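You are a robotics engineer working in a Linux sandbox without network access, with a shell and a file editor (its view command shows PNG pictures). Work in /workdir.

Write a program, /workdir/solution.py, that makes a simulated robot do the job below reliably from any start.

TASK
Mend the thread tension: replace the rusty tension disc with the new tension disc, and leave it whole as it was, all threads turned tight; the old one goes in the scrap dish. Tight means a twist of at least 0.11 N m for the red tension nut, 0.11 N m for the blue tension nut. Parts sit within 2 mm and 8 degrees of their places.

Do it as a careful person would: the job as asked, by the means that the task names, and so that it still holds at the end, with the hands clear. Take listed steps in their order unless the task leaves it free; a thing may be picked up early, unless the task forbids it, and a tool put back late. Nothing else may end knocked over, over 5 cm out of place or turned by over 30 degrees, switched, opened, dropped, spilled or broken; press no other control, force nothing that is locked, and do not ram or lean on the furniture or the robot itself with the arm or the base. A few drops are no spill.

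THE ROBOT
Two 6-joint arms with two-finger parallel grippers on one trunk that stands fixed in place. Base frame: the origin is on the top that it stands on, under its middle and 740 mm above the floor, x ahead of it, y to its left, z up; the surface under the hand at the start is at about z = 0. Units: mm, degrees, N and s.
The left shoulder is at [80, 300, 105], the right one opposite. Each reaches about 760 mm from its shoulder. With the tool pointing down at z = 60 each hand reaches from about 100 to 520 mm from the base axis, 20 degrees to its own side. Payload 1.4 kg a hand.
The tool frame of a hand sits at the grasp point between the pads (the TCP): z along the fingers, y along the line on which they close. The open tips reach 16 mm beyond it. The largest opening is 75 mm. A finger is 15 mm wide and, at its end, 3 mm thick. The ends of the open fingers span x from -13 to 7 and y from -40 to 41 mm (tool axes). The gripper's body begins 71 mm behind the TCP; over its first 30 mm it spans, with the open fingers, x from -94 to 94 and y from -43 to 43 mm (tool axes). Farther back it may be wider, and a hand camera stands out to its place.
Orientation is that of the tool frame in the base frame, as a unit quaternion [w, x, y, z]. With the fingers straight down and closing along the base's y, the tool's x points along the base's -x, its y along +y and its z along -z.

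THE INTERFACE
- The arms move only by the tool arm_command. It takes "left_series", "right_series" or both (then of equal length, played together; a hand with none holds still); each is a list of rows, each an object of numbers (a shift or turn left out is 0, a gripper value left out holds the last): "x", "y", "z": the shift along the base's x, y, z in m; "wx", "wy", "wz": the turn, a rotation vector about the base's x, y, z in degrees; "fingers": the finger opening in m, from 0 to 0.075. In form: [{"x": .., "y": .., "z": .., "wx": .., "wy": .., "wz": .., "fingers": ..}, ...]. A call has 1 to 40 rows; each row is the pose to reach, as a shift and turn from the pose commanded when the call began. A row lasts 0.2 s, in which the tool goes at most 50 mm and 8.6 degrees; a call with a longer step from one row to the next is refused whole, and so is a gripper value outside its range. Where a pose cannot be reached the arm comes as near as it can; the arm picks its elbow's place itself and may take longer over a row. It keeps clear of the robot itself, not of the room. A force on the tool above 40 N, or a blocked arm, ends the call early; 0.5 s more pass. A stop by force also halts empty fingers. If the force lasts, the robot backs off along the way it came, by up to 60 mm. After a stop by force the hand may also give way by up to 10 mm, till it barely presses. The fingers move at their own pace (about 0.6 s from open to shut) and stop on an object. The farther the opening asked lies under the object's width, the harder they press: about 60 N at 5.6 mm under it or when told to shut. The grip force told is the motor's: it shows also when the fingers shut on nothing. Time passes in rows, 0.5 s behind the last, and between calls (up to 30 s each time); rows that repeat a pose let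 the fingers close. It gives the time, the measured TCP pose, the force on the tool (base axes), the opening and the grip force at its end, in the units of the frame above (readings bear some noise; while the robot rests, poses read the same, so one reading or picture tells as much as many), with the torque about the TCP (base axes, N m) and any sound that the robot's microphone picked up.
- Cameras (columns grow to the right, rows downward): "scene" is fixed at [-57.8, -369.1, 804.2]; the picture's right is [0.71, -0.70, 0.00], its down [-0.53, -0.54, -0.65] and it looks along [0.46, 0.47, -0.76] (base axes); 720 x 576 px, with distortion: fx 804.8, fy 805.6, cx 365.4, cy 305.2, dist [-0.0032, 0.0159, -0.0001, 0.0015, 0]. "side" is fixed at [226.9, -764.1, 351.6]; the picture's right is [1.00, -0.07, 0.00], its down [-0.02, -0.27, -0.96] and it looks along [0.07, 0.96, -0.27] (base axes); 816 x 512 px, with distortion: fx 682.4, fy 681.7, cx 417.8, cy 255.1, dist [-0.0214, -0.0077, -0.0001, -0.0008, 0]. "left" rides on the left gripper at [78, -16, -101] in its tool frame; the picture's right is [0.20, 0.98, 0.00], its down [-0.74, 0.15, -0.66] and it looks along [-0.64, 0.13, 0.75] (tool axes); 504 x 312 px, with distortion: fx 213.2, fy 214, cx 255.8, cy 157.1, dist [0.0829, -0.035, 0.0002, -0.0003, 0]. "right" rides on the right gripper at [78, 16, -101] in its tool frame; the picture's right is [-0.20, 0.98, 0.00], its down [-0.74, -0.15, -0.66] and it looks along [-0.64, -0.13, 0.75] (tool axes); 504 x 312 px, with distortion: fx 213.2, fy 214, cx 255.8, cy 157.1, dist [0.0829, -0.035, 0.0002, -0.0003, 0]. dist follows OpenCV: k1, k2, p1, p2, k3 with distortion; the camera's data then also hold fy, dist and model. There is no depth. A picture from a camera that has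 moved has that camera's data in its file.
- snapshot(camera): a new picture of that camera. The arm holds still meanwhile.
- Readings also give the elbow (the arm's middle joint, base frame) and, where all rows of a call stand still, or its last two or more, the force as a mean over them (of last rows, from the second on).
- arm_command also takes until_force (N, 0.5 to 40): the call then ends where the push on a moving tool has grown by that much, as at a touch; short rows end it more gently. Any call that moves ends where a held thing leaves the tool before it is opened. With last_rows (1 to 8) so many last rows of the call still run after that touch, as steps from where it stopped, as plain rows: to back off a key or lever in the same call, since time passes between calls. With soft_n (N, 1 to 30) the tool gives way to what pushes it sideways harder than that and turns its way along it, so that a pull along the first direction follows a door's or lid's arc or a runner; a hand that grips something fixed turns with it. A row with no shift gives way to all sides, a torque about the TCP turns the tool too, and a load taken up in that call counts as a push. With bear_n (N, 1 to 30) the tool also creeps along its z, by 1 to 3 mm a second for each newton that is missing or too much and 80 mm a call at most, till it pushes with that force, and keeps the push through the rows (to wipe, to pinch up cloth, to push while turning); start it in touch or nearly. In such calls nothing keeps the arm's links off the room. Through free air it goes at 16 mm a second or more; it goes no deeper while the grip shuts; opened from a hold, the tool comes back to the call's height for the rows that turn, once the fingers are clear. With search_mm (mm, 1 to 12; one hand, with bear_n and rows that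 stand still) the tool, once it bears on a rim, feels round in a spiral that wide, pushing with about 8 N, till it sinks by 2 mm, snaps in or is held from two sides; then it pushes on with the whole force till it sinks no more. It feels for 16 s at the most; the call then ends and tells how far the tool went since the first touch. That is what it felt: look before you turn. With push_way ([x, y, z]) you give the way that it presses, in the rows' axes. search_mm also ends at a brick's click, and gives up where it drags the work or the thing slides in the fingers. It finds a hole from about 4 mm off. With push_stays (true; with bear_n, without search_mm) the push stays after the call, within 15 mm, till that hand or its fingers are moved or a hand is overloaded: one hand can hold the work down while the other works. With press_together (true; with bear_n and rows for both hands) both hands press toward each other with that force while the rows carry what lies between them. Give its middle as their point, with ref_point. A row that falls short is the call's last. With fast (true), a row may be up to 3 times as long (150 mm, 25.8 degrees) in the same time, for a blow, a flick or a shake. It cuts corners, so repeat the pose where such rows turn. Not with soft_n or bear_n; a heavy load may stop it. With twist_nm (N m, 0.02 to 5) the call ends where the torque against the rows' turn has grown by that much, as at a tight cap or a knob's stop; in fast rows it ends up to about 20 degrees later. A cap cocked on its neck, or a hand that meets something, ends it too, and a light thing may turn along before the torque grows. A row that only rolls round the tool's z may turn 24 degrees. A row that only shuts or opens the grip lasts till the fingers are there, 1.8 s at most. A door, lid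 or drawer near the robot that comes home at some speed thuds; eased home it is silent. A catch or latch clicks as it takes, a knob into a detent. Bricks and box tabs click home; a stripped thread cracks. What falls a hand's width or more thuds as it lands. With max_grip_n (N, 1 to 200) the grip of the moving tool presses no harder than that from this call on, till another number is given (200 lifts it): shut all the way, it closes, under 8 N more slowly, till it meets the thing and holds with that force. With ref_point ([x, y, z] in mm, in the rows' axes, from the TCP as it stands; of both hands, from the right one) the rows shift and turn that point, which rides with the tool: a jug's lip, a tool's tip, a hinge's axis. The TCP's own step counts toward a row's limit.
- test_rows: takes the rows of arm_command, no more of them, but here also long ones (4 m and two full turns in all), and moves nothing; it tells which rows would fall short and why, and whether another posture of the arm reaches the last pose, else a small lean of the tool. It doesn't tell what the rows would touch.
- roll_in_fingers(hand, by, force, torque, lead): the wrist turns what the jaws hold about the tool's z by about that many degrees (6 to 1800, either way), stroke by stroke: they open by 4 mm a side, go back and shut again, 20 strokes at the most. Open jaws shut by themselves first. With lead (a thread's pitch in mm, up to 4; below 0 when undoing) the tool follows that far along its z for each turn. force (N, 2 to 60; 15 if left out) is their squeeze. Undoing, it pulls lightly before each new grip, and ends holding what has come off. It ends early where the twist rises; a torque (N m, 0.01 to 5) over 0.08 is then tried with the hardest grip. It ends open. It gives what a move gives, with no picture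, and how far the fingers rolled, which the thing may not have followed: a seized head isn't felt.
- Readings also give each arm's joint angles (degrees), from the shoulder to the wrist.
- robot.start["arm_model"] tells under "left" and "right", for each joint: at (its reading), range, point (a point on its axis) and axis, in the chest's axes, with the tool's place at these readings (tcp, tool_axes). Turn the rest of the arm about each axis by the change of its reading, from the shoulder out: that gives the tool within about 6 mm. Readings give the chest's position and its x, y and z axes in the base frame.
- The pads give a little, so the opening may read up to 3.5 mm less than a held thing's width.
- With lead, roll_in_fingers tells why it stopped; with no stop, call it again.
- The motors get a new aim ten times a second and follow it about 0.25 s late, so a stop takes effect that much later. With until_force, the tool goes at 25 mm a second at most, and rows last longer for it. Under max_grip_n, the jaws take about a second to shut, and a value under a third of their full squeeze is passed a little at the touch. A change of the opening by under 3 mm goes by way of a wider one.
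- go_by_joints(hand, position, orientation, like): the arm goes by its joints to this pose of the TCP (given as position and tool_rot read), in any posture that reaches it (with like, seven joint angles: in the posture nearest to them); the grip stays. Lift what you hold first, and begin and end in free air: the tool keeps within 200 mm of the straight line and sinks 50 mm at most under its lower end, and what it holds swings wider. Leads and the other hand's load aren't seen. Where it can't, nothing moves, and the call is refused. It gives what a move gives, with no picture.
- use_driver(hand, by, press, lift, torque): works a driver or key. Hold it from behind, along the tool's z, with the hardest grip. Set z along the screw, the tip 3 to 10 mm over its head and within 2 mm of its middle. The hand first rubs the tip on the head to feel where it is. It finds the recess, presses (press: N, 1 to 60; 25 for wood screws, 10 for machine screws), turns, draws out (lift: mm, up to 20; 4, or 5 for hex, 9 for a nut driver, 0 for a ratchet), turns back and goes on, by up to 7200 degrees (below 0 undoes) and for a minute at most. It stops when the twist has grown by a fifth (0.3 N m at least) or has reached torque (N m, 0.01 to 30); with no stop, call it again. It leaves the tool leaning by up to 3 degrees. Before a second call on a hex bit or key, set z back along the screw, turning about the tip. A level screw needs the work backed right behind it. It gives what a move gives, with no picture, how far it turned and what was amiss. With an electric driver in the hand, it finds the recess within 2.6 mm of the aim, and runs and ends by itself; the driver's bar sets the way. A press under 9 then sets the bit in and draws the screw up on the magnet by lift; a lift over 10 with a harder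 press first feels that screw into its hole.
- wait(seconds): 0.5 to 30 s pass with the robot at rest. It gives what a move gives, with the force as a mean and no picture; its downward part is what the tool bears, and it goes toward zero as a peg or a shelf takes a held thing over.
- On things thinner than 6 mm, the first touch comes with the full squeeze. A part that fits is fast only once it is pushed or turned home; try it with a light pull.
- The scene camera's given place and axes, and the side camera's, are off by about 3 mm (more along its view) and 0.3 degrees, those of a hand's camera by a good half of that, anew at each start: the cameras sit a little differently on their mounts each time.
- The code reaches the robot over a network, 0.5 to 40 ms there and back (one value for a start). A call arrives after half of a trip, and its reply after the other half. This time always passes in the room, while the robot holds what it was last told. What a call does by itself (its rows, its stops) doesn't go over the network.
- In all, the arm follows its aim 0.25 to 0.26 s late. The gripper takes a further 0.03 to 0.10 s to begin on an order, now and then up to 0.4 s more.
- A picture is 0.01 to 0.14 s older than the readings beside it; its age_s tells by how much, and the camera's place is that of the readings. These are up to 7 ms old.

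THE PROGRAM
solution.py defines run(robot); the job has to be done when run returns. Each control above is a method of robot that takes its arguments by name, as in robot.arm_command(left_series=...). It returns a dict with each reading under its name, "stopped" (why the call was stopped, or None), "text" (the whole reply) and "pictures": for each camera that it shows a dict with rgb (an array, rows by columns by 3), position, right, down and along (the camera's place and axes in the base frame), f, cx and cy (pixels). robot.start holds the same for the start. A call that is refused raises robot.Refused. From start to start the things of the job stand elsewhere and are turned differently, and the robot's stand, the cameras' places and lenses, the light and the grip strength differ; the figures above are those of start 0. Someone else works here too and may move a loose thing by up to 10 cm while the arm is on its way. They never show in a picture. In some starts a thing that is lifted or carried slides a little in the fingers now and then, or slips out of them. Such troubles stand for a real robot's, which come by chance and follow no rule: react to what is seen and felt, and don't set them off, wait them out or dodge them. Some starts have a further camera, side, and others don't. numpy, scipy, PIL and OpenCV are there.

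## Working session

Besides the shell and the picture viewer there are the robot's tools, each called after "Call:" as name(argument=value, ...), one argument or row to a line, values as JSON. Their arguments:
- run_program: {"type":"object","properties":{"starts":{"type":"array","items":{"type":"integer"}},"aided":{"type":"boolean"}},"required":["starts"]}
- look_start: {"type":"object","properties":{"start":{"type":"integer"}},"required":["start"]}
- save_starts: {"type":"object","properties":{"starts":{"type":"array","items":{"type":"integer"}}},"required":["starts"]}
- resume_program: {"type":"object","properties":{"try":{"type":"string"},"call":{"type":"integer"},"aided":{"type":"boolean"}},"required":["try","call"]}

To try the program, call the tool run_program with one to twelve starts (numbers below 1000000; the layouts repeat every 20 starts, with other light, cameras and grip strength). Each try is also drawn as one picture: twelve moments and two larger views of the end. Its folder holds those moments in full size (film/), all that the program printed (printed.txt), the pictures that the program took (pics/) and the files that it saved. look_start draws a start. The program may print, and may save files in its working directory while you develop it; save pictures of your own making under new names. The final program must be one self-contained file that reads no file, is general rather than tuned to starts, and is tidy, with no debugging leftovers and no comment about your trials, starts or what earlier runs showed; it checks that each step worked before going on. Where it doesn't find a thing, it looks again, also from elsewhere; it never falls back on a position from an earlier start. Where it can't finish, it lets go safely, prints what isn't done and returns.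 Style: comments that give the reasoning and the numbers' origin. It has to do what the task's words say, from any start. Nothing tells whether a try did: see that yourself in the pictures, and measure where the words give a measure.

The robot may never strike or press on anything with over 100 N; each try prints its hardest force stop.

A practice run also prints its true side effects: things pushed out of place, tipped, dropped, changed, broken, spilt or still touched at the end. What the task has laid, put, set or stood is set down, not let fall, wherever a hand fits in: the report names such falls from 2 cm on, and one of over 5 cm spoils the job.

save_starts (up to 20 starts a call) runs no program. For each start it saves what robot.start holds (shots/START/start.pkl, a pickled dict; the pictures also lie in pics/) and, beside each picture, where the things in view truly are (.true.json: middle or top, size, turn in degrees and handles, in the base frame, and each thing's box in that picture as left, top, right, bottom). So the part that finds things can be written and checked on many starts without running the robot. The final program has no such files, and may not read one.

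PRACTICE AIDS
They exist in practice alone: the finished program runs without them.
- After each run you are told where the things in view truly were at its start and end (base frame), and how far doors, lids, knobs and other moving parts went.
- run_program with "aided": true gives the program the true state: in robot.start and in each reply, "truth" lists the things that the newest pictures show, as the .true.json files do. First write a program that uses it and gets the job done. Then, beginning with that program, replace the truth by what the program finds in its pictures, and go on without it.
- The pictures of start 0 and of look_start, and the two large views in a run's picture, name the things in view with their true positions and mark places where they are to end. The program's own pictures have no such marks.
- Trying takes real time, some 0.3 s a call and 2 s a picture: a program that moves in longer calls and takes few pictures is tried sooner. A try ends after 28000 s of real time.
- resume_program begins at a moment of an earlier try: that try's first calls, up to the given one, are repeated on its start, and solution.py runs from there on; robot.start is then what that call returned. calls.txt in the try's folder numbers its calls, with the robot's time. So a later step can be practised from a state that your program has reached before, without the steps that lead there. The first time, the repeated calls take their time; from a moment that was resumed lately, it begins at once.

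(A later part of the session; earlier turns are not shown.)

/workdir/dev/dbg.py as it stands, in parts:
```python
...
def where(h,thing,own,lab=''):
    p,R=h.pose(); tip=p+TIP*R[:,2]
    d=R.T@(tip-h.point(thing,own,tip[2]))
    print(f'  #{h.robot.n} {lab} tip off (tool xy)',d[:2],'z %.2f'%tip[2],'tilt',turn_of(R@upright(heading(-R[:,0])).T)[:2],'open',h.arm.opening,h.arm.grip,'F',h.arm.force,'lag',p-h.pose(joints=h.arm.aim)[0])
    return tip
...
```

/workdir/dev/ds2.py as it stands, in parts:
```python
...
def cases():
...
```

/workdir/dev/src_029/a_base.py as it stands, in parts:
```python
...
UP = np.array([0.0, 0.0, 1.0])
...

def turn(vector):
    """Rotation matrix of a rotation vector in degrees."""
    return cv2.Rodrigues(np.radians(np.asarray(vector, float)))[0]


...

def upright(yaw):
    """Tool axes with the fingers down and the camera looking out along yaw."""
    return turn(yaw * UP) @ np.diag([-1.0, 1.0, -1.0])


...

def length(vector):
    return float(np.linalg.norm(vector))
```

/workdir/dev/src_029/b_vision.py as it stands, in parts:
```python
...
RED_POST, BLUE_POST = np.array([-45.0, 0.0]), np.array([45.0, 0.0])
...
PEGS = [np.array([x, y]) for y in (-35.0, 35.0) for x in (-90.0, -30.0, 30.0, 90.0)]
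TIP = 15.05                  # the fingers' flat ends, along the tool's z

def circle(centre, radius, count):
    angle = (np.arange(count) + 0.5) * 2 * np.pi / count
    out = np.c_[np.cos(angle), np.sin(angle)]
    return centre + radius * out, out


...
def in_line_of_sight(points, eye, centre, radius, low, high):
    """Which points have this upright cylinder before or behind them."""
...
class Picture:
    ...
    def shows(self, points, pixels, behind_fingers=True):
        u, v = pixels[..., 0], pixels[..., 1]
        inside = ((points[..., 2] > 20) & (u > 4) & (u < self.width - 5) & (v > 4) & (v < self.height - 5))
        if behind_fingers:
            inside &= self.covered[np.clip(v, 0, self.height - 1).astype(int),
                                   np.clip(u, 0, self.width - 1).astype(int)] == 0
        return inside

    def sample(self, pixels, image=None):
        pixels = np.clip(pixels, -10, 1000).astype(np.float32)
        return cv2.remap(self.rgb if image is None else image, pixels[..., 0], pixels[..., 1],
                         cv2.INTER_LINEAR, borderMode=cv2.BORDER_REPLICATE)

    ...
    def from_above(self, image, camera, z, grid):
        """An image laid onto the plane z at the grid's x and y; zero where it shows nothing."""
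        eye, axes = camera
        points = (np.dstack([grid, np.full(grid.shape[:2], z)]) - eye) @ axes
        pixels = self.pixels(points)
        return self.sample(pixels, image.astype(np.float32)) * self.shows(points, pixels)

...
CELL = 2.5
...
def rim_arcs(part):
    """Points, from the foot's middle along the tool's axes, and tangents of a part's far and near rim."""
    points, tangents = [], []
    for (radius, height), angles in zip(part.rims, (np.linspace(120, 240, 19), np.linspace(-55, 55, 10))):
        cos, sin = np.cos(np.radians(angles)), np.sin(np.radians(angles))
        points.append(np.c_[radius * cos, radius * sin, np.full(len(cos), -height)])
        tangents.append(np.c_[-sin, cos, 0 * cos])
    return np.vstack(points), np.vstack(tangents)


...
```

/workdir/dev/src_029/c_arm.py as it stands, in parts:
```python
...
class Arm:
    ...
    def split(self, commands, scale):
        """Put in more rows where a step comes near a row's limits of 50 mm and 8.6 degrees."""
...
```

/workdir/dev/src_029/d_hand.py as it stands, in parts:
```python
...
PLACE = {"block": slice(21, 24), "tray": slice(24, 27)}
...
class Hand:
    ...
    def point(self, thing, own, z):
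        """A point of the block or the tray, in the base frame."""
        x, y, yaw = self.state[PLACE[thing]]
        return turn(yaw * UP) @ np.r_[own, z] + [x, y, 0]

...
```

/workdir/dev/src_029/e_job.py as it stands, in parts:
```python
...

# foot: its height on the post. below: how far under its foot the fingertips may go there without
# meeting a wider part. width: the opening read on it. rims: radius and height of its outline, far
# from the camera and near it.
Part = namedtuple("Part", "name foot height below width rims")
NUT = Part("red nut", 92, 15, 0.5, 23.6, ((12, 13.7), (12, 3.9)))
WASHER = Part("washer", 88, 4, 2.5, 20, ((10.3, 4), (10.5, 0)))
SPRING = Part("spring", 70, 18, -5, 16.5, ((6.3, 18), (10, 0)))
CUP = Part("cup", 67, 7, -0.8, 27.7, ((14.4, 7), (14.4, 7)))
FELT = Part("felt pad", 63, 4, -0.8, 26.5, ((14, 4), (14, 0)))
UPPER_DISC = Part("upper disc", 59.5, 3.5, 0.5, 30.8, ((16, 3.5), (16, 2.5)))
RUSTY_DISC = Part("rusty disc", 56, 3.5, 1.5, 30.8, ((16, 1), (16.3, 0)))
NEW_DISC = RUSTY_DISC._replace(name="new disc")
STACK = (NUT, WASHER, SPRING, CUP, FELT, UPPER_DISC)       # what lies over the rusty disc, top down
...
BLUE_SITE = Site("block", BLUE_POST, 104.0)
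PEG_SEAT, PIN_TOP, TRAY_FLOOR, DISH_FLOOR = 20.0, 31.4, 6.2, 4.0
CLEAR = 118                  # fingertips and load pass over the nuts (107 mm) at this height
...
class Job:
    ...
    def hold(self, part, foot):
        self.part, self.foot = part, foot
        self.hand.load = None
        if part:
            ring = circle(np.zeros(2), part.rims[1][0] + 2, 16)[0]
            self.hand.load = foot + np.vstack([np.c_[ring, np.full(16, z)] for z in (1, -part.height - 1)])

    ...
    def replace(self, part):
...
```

```bash
cd /workdir; cat >> src/b_vision.py <<'E'


# ---------------------------------------------------------------- a part that has fallen
# All in the tray's frame. A view is a picture with its camera.

TRAY_GRID = np.dstack(np.meshgrid(np.arange(-260, 480, CELL), np.arange(-200, 300, CELL), indexing="ij"))


def find_change(before, after, bodies):
    """Where the table looks most unlike before, from the same postures, apart from these cylinders.

    Gives how much of a part's size has changed there (0 to 1), the spot, and from where it is seen.
    """
    points = np.dstack([TRAY_GRID, np.full(TRAY_GRID.shape[:2], 10.0)])
    votes, seen = [], 0.02
    for pair in zip(before, after):
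        old, new = (np.dstack([picture.from_above(channel, camera, 10, TRAY_GRID) for channel in
                               cv2.split(np.log(cv2.GaussianBlur(picture.rgb, (0, 0), 1) + 15))])
                    for picture, camera in pair)
        eye = pair[1][1][0]
        both = cv2.erode(np.minimum(old, new)[..., 0], None) > 0
        new -= np.median((new - old)[both], 0) if both.any() else 0
        for body in bodies:
            both[both] = ~in_line_of_sight(points[both], eye, *body)
        # Only what lies outside the old colours of a cell's neighbours counts, and grain (3 %) does not.
        change = np.maximum(new - cv2.dilate(old, None), cv2.erode(old, None) - new).max(-1)
        steepness = both * unit(eye - points)[..., 2] ** 4
        votes.append(steepness * np.clip((change - 0.03) / 0.1, 0, 1))
        seen = seen + steepness
    votes = np.array([cv2.GaussianBlur(vote / seen, (0, 0), 3) for vote in votes]).reshape(len(votes), -1)
    best = np.argmax(votes.sum(0))
    eye = np.average([camera[0] for _, camera in after], 0, votes[:, best] + 1e-6)
    return votes[:, best].sum(), points.reshape(-1, 3)[best], eye


def part_outlines(part, middles, axes, eye):
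    """For many poses of a part: points on the edges that show, and tangents as long as their share."""
    profile = np.array(part.profile) - [0, part.height / 2]
    sight = unit(eye - middles)
    top_shows = (axes * sight).sum(1) > 0
    middles, axes, side = middles[:, None], axes[:, None], unit(np.cross(axes, sight))[:, None]
    front = np.cross(side, axes)
    points, tangents = [], []
    # The whole near rim, the front of the far one, and the near end of the hole.
    for rims, angles in (((1, 0), np.arange(0, 360, 15)), ((0, 1), np.arange(-81, 82, 18)), ((3, 2), np.arange(0, 360, 36))):
        radius, height = profile[np.where(top_shows, *rims)].T[..., None, None]
        cos, sin = np.cos(np.radians(angles))[:, None], np.sin(np.radians(angles))[:, None]
        points.append(middles + height * axes + radius * (cos * front + sin * side))
        tangents.append((cos * side - sin * front) * radius * np.radians(angles[1] - angles[0]))
    for flank in (side, -side):
        line = np.stack([flank[:, 0], axes[:, 0]], 1)
        points.append(middles + np.linspace(profile[0], profile[1], 7)[1:-1] @ line)
        tangents.append(np.tile((profile[1] - profile[0]) / 5, (5, 1)) @ line)
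    return np.concatenate(points, 1), np.concatenate(tangents, 1)


def slopes(picture, blur):
    """Products xx, xy and yy of the picture's colour gradients, in logarithms, so that shade matters little."""
    image = np.log(cv2.GaussianBlur(picture.rgb, (0, 0), blur) + 40)
    x, y = (cv2.Sobel(image, -1, *order, scale=blur / 8) for order in ((1, 0), (0, 1)))
    return np.dstack([(x * x).sum(-1), (x * y).sum(-1), (y * y).sum(-1)])


def edge_match(part, middles, axes, views, images):
    """For many poses of a part, the share of its outline that has a clear edge running along it."""
    matched, total = 0, 1e-6
    for (picture, (eye, camera_axes)), image in zip(views, images):
        points, tangents = part_outlines(part, middles, axes, eye)
        points = (points - eye) @ camera_axes
        pixels = picture.pixels(points)
        along = picture.pixels(points + 0.1 * tangents @ camera_axes) - pixels
        weights = 10 * np.linalg.norm(along, axis=-1) * picture.shows(points, pixels)
        u, v = np.moveaxis(unit(along), -1, 0)
        xx, xy, yy = np.moveaxis(picture.sample(pixels, image), -1, 0)
        lengthwise = np.maximum(xx * u * u + 2 * xy * u * v + yy * v * v, 0)
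        edge = np.maximum(np.sqrt(np.maximum(xx + yy - lengthwise, 0)) - 1.5 * np.sqrt(lengthwise), 0)
        matched, total = matched + (weights * edge / (edge + 0.08)).sum(1), total + weights.sum(1)
    return matched / total


def reach_down(part, axes):
    """How far below its middle a part ends, for each way its axis (foot to top) may point."""
    radius, height = (np.array(part.profile) - [0, part.height / 2]).T
    return (radius * np.linalg.norm(axes[..., :2], axis=-1, keepdims=True) - height * axes[..., 2:]).max(-1)


def locate(part, views, near, eye):
    """Middle, axis and edge match of a part that lies about on the line from the eye through a spot.

    Thousands of poses are tried on blurred pictures; the best are varied on ever sharper ones.
    """
    random = np.random.default_rng(0)
    ray = (eye - near) / (eye - near)[2]
    middles = near + ray * random.uniform(-12, 25, (4000, 1, 1)) + random.normal(size=(4000, 1, 3)) * [6, 6, 0]
    axes = unit(random.normal(size=(4000, 1, 3)))
    axes[:1600] = np.sign(axes[:1600, :, 2:]) * UP           # many land flat
    for blur, keep, children, step in ((3, 300, 12, 3), (2, 120, 25, 2), (2, 60, 30, 1.2), (1.2, 40, 40, 0.8),
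                                       (1.2, 24, 60, 0.5), (0.7, 16, 60, 0.3), (0.7, 16, 60, 0.2), (0.7, 1, 0, 0)):
        floor = np.where((np.abs(middles[..., :2]) < TRAY_INSIDE).all(-1), TRAY_FLOOR, 0)
        middles[..., 2] = np.maximum(middles[..., 2], floor + reach_down(part, axes) - 1)
        aside = np.linalg.norm(middles - near - ray * (middles - near)[..., 2:], axis=-1)
        scores = edge_match(part, middles.reshape(-1, 3), axes.reshape(-1, 3), views,
                            [slopes(picture, blur) for picture, _ in views]).reshape(aside.shape)
        scores *= np.where(np.abs(axes[..., 2]) == 1, 1.03, 1) / (1 + (aside / 25) ** 4)
        families = np.argsort(-scores.max(1))[:keep]
        best = families, scores[families].argmax(1)
        middles, axes = middles[best][:, None], axes[best][:, None]
        if not children:
            return middles[0, 0], axes[0, 0], scores.max()
        if 0.2 < step < 1:       # turned over, it shows nearly the same rims: try both
            rims = part.profile[0][1] + part.profile[1][1] - part.height
            middles, axes = np.vstack([middles, middles + rims * axes]), np.vstack([axes, -axes])
        spread = step * random.normal(size=(2, len(axes), children, 3))
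        spread[:, :, 1], spread[1, :, ::2] = 0, 0
        middles, axes = middles + spread[0], unit(axes + spread[1] / 12)
        axes[:, ::2] = np.where(np.abs(axes[:, ::2, 2:]) > 0.95, np.sign(axes[:, ::2, 2:]) * UP, axes[:, ::2])
E
python3 - <<'E'
import re
p='/workdir/src/a_base.py'; s=open(p).read()
s=s.replace('''def turn(vector):''','''class Lost(Trouble):
    """A part has slipped out of the fingers, or is not where it was left."""


def turn(vector):''')
s=s.replace('''def upright(yaw):
    """Tool axes with the fingers down and the camera looking out along yaw."""
    return turn(yaw * UP) @ np.diag([-1.0, 1.0, -1.0])
''','''def upright(yaw, lean=0):
    """Tool axes with the fingers down and the camera looking out along yaw; the hand may lean that way."""
    return turn(yaw * UP) @ turn([0, lean, 0]) @ np.diag([-1.0, 1.0, -1.0])
''')
s=s.replace('''def length(vector):
    return float(np.linalg.norm(vector))
''','''def length(vector):
    return float(np.linalg.norm(vector))


def unit(vectors):
    return vectors / np.maximum(np.linalg.norm(vectors, axis=-1, keepdims=True), 1e-9)
''')
open(p,'w').write(s)
p='/workdir/src/b_vision.py'; s=open(p).read()
s=s.replace('''TIP = 15.05 ''','''TRAY_INSIDE, TRAY_FLOOR, PEG_SEAT, PIN_TOP = (122, 67), 6.2, 20.0, 31.4
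TIP = 15.05 ''')
open(p,'w').write(s)
E
cat > dev/pf4.py <<'E'
import sys,time,os; sys.path.insert(0,'/workdir/dev'); from ds2 import *
exec(open('/workdir/src/e_job.py').read().split('class Job')[0])
PARTS={p.name:p for p in STACK+(RUSTY_DISC,NEW_DISC)}
def show(part,views,c,a,size=36,sc=4):
    ims=[]
    for p,(eye,R) in views:
        P,_=part_outlines(part,c[None],a[None],eye); px=p.pixels((P[0]-eye)@R); m=p.pixels((c-eye)@R).round().astype(int)
        im=cv2.copyMakeBorder(p.data['rgb'][...,::-1].copy(),200,200,200,200,0); m=np.clip(m,-100,[600,400]); im=im[200+m[1]-size//2-4:200+m[1]+size//2+4,200+m[0]-size//2-4:200+m[0]+size//2+4]
        im=cv2.resize(im,None,fx=sc,fy=sc,interpolation=cv2.INTER_CUBIC)
        for q in px: cv2.circle(im,tuple(int(v) for v in (q-m+size//2+4+.5)*sc),1,(255,0,255),-1)
        ims.append(im)
    return np.hstack(ims)
def one(i):
    c=C[i]; part=PARTS[c['name']]; views=[(p,p.frames['tray']) for p in c['views']]; t=time.time()
    b=c['after'][2]; eb,ab=b.frames['block']; et,at=b.frames['tray']; post=et+at@ab.T@(np.r_[RED_POST,0]-eb)
    bodies=[(post[:2],19,52,108)]+([(PEGS[3],18,10,25)] if part is NEW_DISC else [])
    sh,near,eye=find_change(*[[(p,p.frames['tray']) for p in c[k]] for k in('before','after')],bodies)
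    ce,a,s=locate(part,views,near,eye)
    tilt=np.degrees(np.arccos(a[2])); T=c['true']['tilt']
    if c['name'] in('new disc','rusty disc'): T=180-T
    if c['name'] in('washer','felt pad'): tilt,T=min(tilt,180-tilt),min(T,180-T)
    bad=abs(tilt-T)>15 or length(ce-c['own'])>4.5
    return bad,f"{i} {c['name']} share {sh:.2f} err {(ce-c['own']).round()} tilt {tilt:.0f} true {T} s {s:.2f} {time.time()-t:.1f}s",show(part,views,ce,a),ce-c['own']
if __name__=='__main__':
    C=cases(); I=[i for i,c in enumerate(C) if c['views'] and os.environ.get('ONLY','') in c['name']]
    from multiprocessing import Pool
    cv2.setNumThreads(1)
    R=Pool(2).map(one,I)
    print('\n'.join(r[1] for r in R if r[0] or 'ONLY' in os.environ)); print(len(R),np.std([r[3] for r in R if not r[0]],0))
    B=[r[2] for r in R if r[0] or 'ONLY' in os.environ][:14]
    if len(B)%2: B.append(B[0]*0)
    cv2.imwrite('/tmp/v.png',np.vstack([np.hstack(B[k:k+2]) for k in range(0,len(B),2)]))
E
python3 - <<'E'
p='/workdir/src/e_job.py'; s=open(p).read()
a=s.index('# foot: its height'); b=s.index('NEW_DISC =')
s=s[:a]+'''# foot: its height on the post. below: how far under its foot the fingertips may go there without
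# meeting a wider part. width: the opening read on it. profile: radius and height of its lower and
# upper rim, and of the lower and upper end of its hole.
Part = namedtuple("Part", "name foot height below width profile")
NUT = Part("red nut", 92, 15, 0.5, 23.6, ((12, 3.9), (12, 13.7), (3.3, 0), (3.3, 15)))
WASHER = Part("washer", 88, 4, 2.5, 20, ((10.5, 0), (10.3, 4), (3.7, 0), (3.7, 4)))
SPRING = Part("spring", 70, 18, -5, 16.5, ((10, 0), (6.3, 18), (7.5, 0), (4.3, 18)))
CUP = Part("cup", 67, 7, -0.8, 27.7, ((14.4, 0), (14.4, 7), (3.7, 0), (3.7, 1)))
FELT = Part("felt pad", 63, 4, -0.8, 26.5, ((14, 0), (14, 4), (3.7, 0), (3.7, 4)))
UPPER_DISC = Part("upper disc", 59.5, 3.5, 0.5, 30.8, ((16, 2.5), (16, 3.5), (3.7, 0), (3.7, 3.5)))
RUSTY_DISC = Part("rusty disc", 56, 3.5, 1.5, 30.8, ((16.3, 0), (16, 1), (3.7, 0), (3.7, 3.5)))
'''+s[b:]
s=s.replace("PEG_SEAT, PIN_TOP, TRAY_FLOOR, DISH_FLOOR = 20.0, 31.4, 6.2, 4.0","DISH_FLOOR = 4.0")
s=s.replace("part.rims[1][0] + 2","part.profile[0][0] + 2")
open(p,'w').write(s)
p='/workdir/src/b_vision.py'; s=open(p).read()
s=s.replace('''    points, tangents = [], []
    for (radius, height), angles in zip(part.rims, (np.linspace(120, 240, 19), np.linspace(-55, 55, 10))):
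''','''    lower, upper = part.profile[:2]
    near = upper if part.name == "cup" else lower        # the cup's bright lip outdoes its foot
    points, tangents = [], []
    for (radius, height), angles in ((upper, np.linspace(120, 240, 19)), (near, np.linspace(-55, 55, 10))):
''')
open(p,'w').write(s)
E
time python3 dev/pf4.py
```

```text
18 spring share 0.56 err [ 3.  6. -1.] tilt 99 true 180 s 0.41 2.1s
26 spring share 0.93 err [-2. -5. -1.] tilt 180 true 180 s 0.24 2.4s
40 red nut share 0.91 err [ 4. -4. -1.] tilt 94 true 90 s 0.42 2.0s
50 [1.06983811 0.9792355  0.75454113]
real	1m0.405s
user	1m36.438s
sys	0m6.170s
```

```bash
cd /workdir; cat > /tmp/t2.py <<'E'
import sys; sys.path.insert(0,'/workdir/dev'); from pf4 import *
C=cases(); first={}
for c in C: first.setdefault(c['n'],c['before'])
out=[]
for i,c in enumerate(C):
    if c['own'] is None: continue
    b=c['after'][2]; eb,ab=b.frames['block']; et,at=b.frames['tray']; post=et+at@ab.T@(np.r_[RED_POST,0]-eb)
    bodies=[(post[:2],19,52,108),(PEGS[3],18,10,25)]+[(o[:2],19,o[2]-10,o[2]+10) for o in c['lying']]
    A=[(p,p.frames['tray']) for p in c['after']]; row=[]
    for same in (0,1):
        B=[(p,(q if same else p).frames['tray']) for p,q in zip(first[c['n']],c['after'])]
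        sh,near,eye=find_change(B,A,bodies); e=length(near-c['own'])
        sh2=find_change(B,A,bodies+[(c['own'][:2],19,c['own'][2]-10,c['own'][2]+10)])[0]
        row+=[sh,e,sh2]
    out.append(row)
    if max(row[1],row[4])>16 or max(row[2],row[5])>.35 or min(row[0],row[3])<.5: print(i,c['n'],c['name'],c['own'].round(),np.round(row,2))
print(np.median(out,0))
E
time python3 /tmp/t2.py
```

```text
0 20 red nut [-41.  17.  14.] [0.96 5.68 0.36 0.96 5.68 0.39]
1 20 washer [72. 51.  8.] [0.86 3.   0.35 0.86 3.   0.38]
2 20 spring [129. 231.   8.] [ 0.86  9.07  0.34  0.88 10.89  0.38]
3 20 cup [ 52. 121.   4.] [0.94 8.72 0.36 0.94 8.72 0.4 ]
4 20 felt pad [-17. -32.  17.] [0.8  7.87 0.39 0.8  7.87 0.41]
5 20 upper disc [101.  91.   2.] [0.93 9.41 0.41 0.93 9.41 0.62]
7 20 new disc [ 14. -15.   8.] [  0.93 101.22   0.93   0.93 103.25   0.93]
8 22 red nut [-57. -23.  14.] [0.95 7.84 0.2  0.96 6.21 0.93]
9 22 washer [88. -3.  8.] [7.300e-01 4.380e+00 2.700e-01 9.100e-01 3.781e+02 9.100e-01]
10 22 spring [ 42. 145.   8.] [0.92 3.01 0.28 0.92 3.01 0.86]
11 22 cup [113.  28.  12.] [0.82 3.37 0.23 0.85 3.37 0.77]
12 22 felt pad [16. 59. 11.] [8.4000e-01 3.7200e+00 2.2000e-01 9.5000e-01 4.6343e+02 9.5000e-01]
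13 22 upper disc [ 76. -12.  11.] [5.8000e-01 1.3890e+01 2.5000e-01 8.7000e-01 3.8134e+02 8.7000e-01]
15 22 new disc [-44. 101.   2.] [  0.94 150.15   0.94   0.95 150.15   0.95]
16 24 red nut [108.  52.  18.] [ 0.91  9.01  0.31  0.9  10.17  0.51]
17 24 washer [67. 55. 10.] [0.87 0.8  0.58 0.87 1.82 0.27]
18 24 spring [107.  16.  15.] [ 0.53 11.32  0.3   0.53 11.32  0.45]
19 24 cup [144. 106.   4.] [0.92 9.46 0.54 0.91 9.46 0.37]
20 24 felt pad [ 35. 122.   2.] [ 0.89 12.91  0.29  0.88 12.91  0.52]
21 24 upper disc [ 58. 159.   2.] [ 0.88 11.71  0.4   0.88 11.71  0.54]
22 24 rusty disc [99. 97.  2.] [0.89 9.72 0.58 0.89 9.72 0.68]
23 24 new disc [25. 77.  9.] [0.81 5.15 0.58 0.79 7.48 0.63]
24 25 red nut [ 8. 56. 14.] [0.96 5.17 0.29 0.96 5.17 0.52]
25 25 washer [109.  42.   8.] [0.79 2.78 0.27 0.79 3.32 0.45]
26 25 spring [ -3. 231.   9.] [0.93 7.86 0.28 0.93 6.62 0.49]
28 25 felt pad [-19. 133.   2.] [ 0.9  11.39  0.3   0.9  11.39  0.48]
29 25 upper disc [17.  0.  8.] [0.93 3.03 0.3  0.93 2.02 0.46]
30 25 rusty disc [179.  83.   2.] [0.92 9.93 0.3  0.92 9.93 0.51]
31 25 new disc [28. 96.  2.] [ 0.86 11.6   0.45  0.86 11.6   0.48]
32 26 red nut [  3. 146.   8.] [0.97 2.81 0.28 0.97 2.81 0.51]
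35 26 cup [  2. 116.   4.] [ 0.93 10.64  0.3   0.93 10.64  0.46]
36 26 felt pad [23. 46. 18.] [ 0.54 15.59  0.33  0.56 16.38  0.4 ]
37 26 upper disc [ 65. 132.   2.] [ 0.94 10.49  0.48  0.94 10.49  0.49]
39 26 new disc [ 60. 121.   5.] [  0.95 116.61   0.95   0.95 116.61   0.95]
41 28 washer [51. 36.  8.] [0.87 2.17 0.73 0.87 2.17 0.74]
42 28 spring [-24.  53.  14.] [0.82 4.52 0.72 0.82 4.52 0.72]
43 28 cup [157.   7.   4.] [0.94 8.72 0.76 0.94 8.72 0.74]
44 28 felt pad [ 29. 123.   2.] [0.9  9.71 0.73 0.9  9.71 0.71]
45 28 upper disc [80. -1.  8.] [0.89 3.34 0.75 0.87 4.91 0.65]
47 28 new disc [48. 52. 12.] [ 0.87 75.05  0.87  0.86 75.05  0.86]
48 29 red nut [ 69. -12.  14.] [ 0.95 11.24  0.41  0.94 11.24  0.62]
49 29 washer [-69. -28.   8.] [0.85 2.31 0.4  0.85 2.31 0.59]
50 29 spring [229. 155.   8.] [0.92 5.19 0.42 0.93 5.19 0.43]
51 29 cup [-34. 155.   4.] [ 0.93 10.33  0.39  0.92 10.33  0.58]
52 29 felt pad [154.  -2.   2.] [ 0.9  11.3   0.41  0.9  11.3   0.46]
53 29 upper disc [ 6. 37.  8.] [0.81 2.43 0.4  0.81 2.43 0.4 ]
55 29 new disc [ -7. -23.   8.] [  0.95 133.28   0.95   0.95 133.28   0.95]
[0.90116583 8.7186891  0.35799672 0.90542272 9.46296416 0.50784374]
real	0m46.609s
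user	0m45.382s
sys	0m1.305s
```

```bash
cd /workdir; cat > /tmp/t3.py <<'E'
import sys; sys.path.insert(0,'/workdir/dev'); from pf4 import *
C=cases(); first={}
for c in C: first.setdefault(c['n'],c['before'])
ims=[]
for i in (0,17,41,31,48):
    c=C[i]
    b=c['after'][2]; eb,ab=b.frames['block']; et,at=b.frames['tray']; post=et+at@ab.T@(np.r_[RED_POST,0]-eb)
    bodies=[(post[:2],19,52,108),(PEGS[3],18,10,25)]+[(o[:2],19,o[2]-10,o[2]+10) for o in c['lying']+[c['own']]]
    A=[(p,p.frames['tray']) for p in c['after']]; B=[(p,p.frames['tray']) for p in first[c['n']]]
    sh,near,eye=find_change(B,A,bodies); print(i,sh,near,eye.round(),post.round(),[o.round() for o in c['lying']+[c['own']]],[p.ok for p,_ in B],[p.ok for p,_ in A])
    k=np.argmin([length(cam[0]-eye) for _,cam in A]); row=[]
    for p,(e,R) in (B[k],A[k]):
        im=p.data['rgb'][...,::-1].copy(); cv2.circle(im,tuple(int(v) for v in p.pixels((near-e)@R)),12,(255,0,255),1); row.append(im[:260])
    ims.append(np.hstack(row))
cv2.imwrite('/tmp/v.png',np.vstack(ims))
E
python3 /tmp/t3.py
```

```text
0 0.35799672093032175 [-65.  30.  10.] [ 21. -83. 279.] [220.  20.   0.] [array([-41.,  17.,  14.])] [[True, True], [True, False], [True, True], [True, True]] [[True, True], [True, False], [True, True], [True, True]]
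17 0.5819657159690383 [360.  187.5  10. ] [252. -87. 272.] [224. -82.  -0.] [array([108.,  52.,  18.]), array([67., 55., 10.])] [[True, False], [False, False], [False, False], [True, True]] [[True, False], [False, False], [False, False], [True, True]]
41 0.7299929551881869 [170. 150.  10.] [ 177. -126.  280.] [232. -86.   0.] [array([316., 170.,  12.]), array([51., 36.,  8.])] [[True, False], [True, False], [False, False], [True, True]] [[True, False], [True, False], [False, False], [True, True]]
31 0.44531830190557387 [ 67.5 -22.5  10. ] [  64. -155.  274.] [201. -37.  -0.] [array([ 8., 56., 14.]), array([109.,  42.,   8.]), array([ -3., 231.,   9.]), array([ 87., 108.,   4.]), array([-19., 133.,   2.]), array([17.,  0.,  8.]), array([179.,  83.,   2.]), array([28., 96.,  2.])] [[True, False], [False, False], [False, True], [True, True]] [[True, False], [False, False], [False, True], [True, True]]
48 0.4138443096463551 [45.  -7.5 10. ] [  97. -204.  275.] [242. -87.  -0.] [array([ 69., -12.,  14.])] [[True, False], [True, False], [False, True], [True, True]] [[True, False], [True, False], [False, True], [True, True]]
```

View /tmp/v.png

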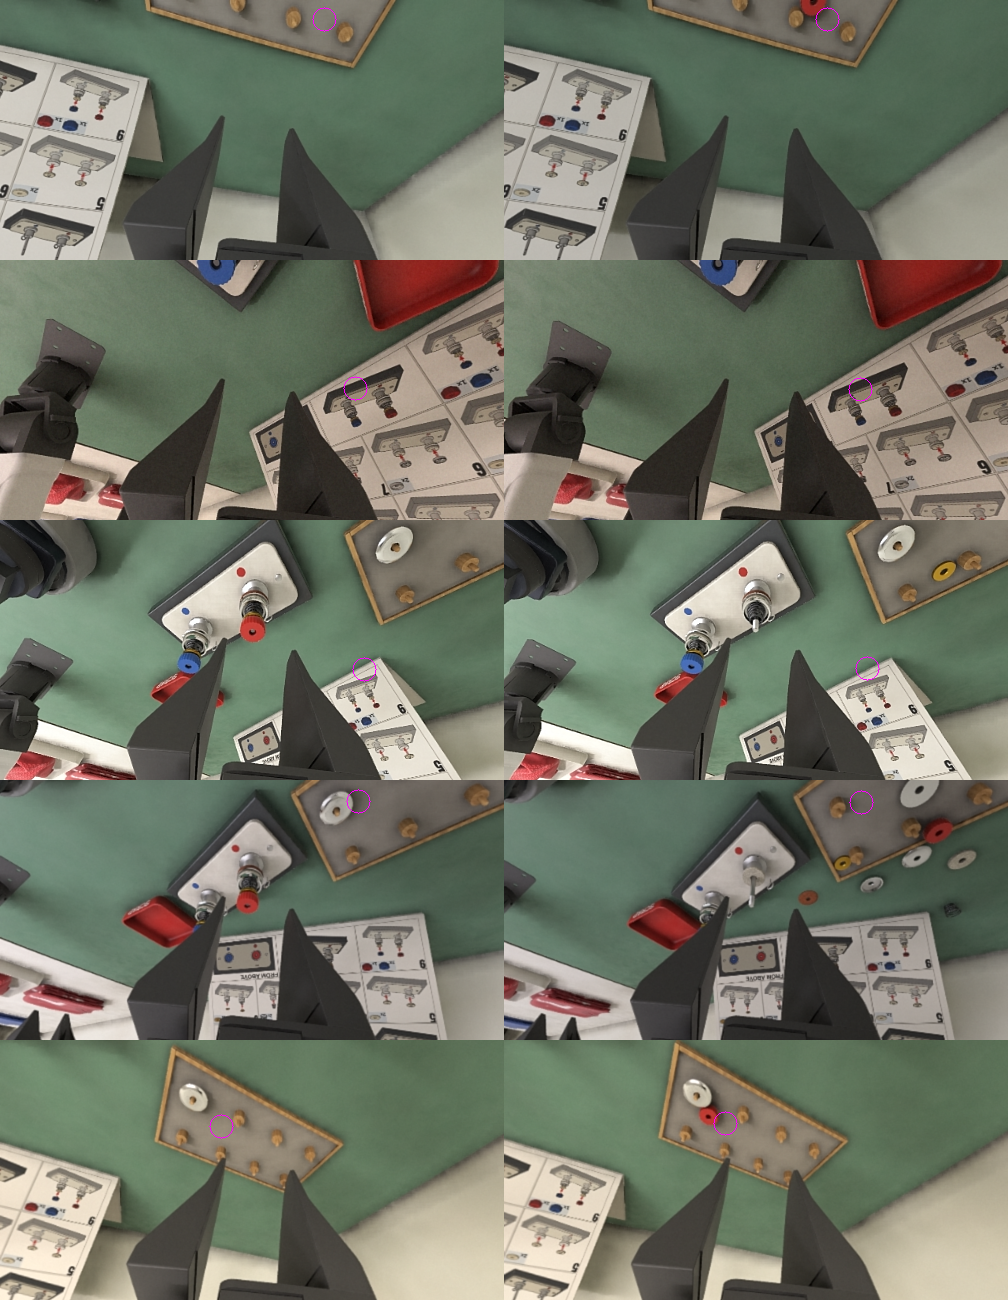

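```bash
cd /workdir; cat > /tmp/t4.py <<'E'
import sys; sys.path.insert(0,'/workdir/dev'); from pf4 import *
C=cases(); D=[]
for c in C:
    if not c['views']: continue
    P=[]
    for p in c['after'][-1:]+c['views']:
        x,y,yaw=p.state[PLACE['tray']]; P.append(turn(yaw*UP)@c['own']+[x,y,0])
    P=np.array(P); D.append(np.abs(P[1:]-P[-1]).max())
print(np.percentile(D,[50,80,95,100]))
E
python3 /tmp/t4.py
```

```text
[0.23816069 0.34964841 0.69229394 0.98692978]
```

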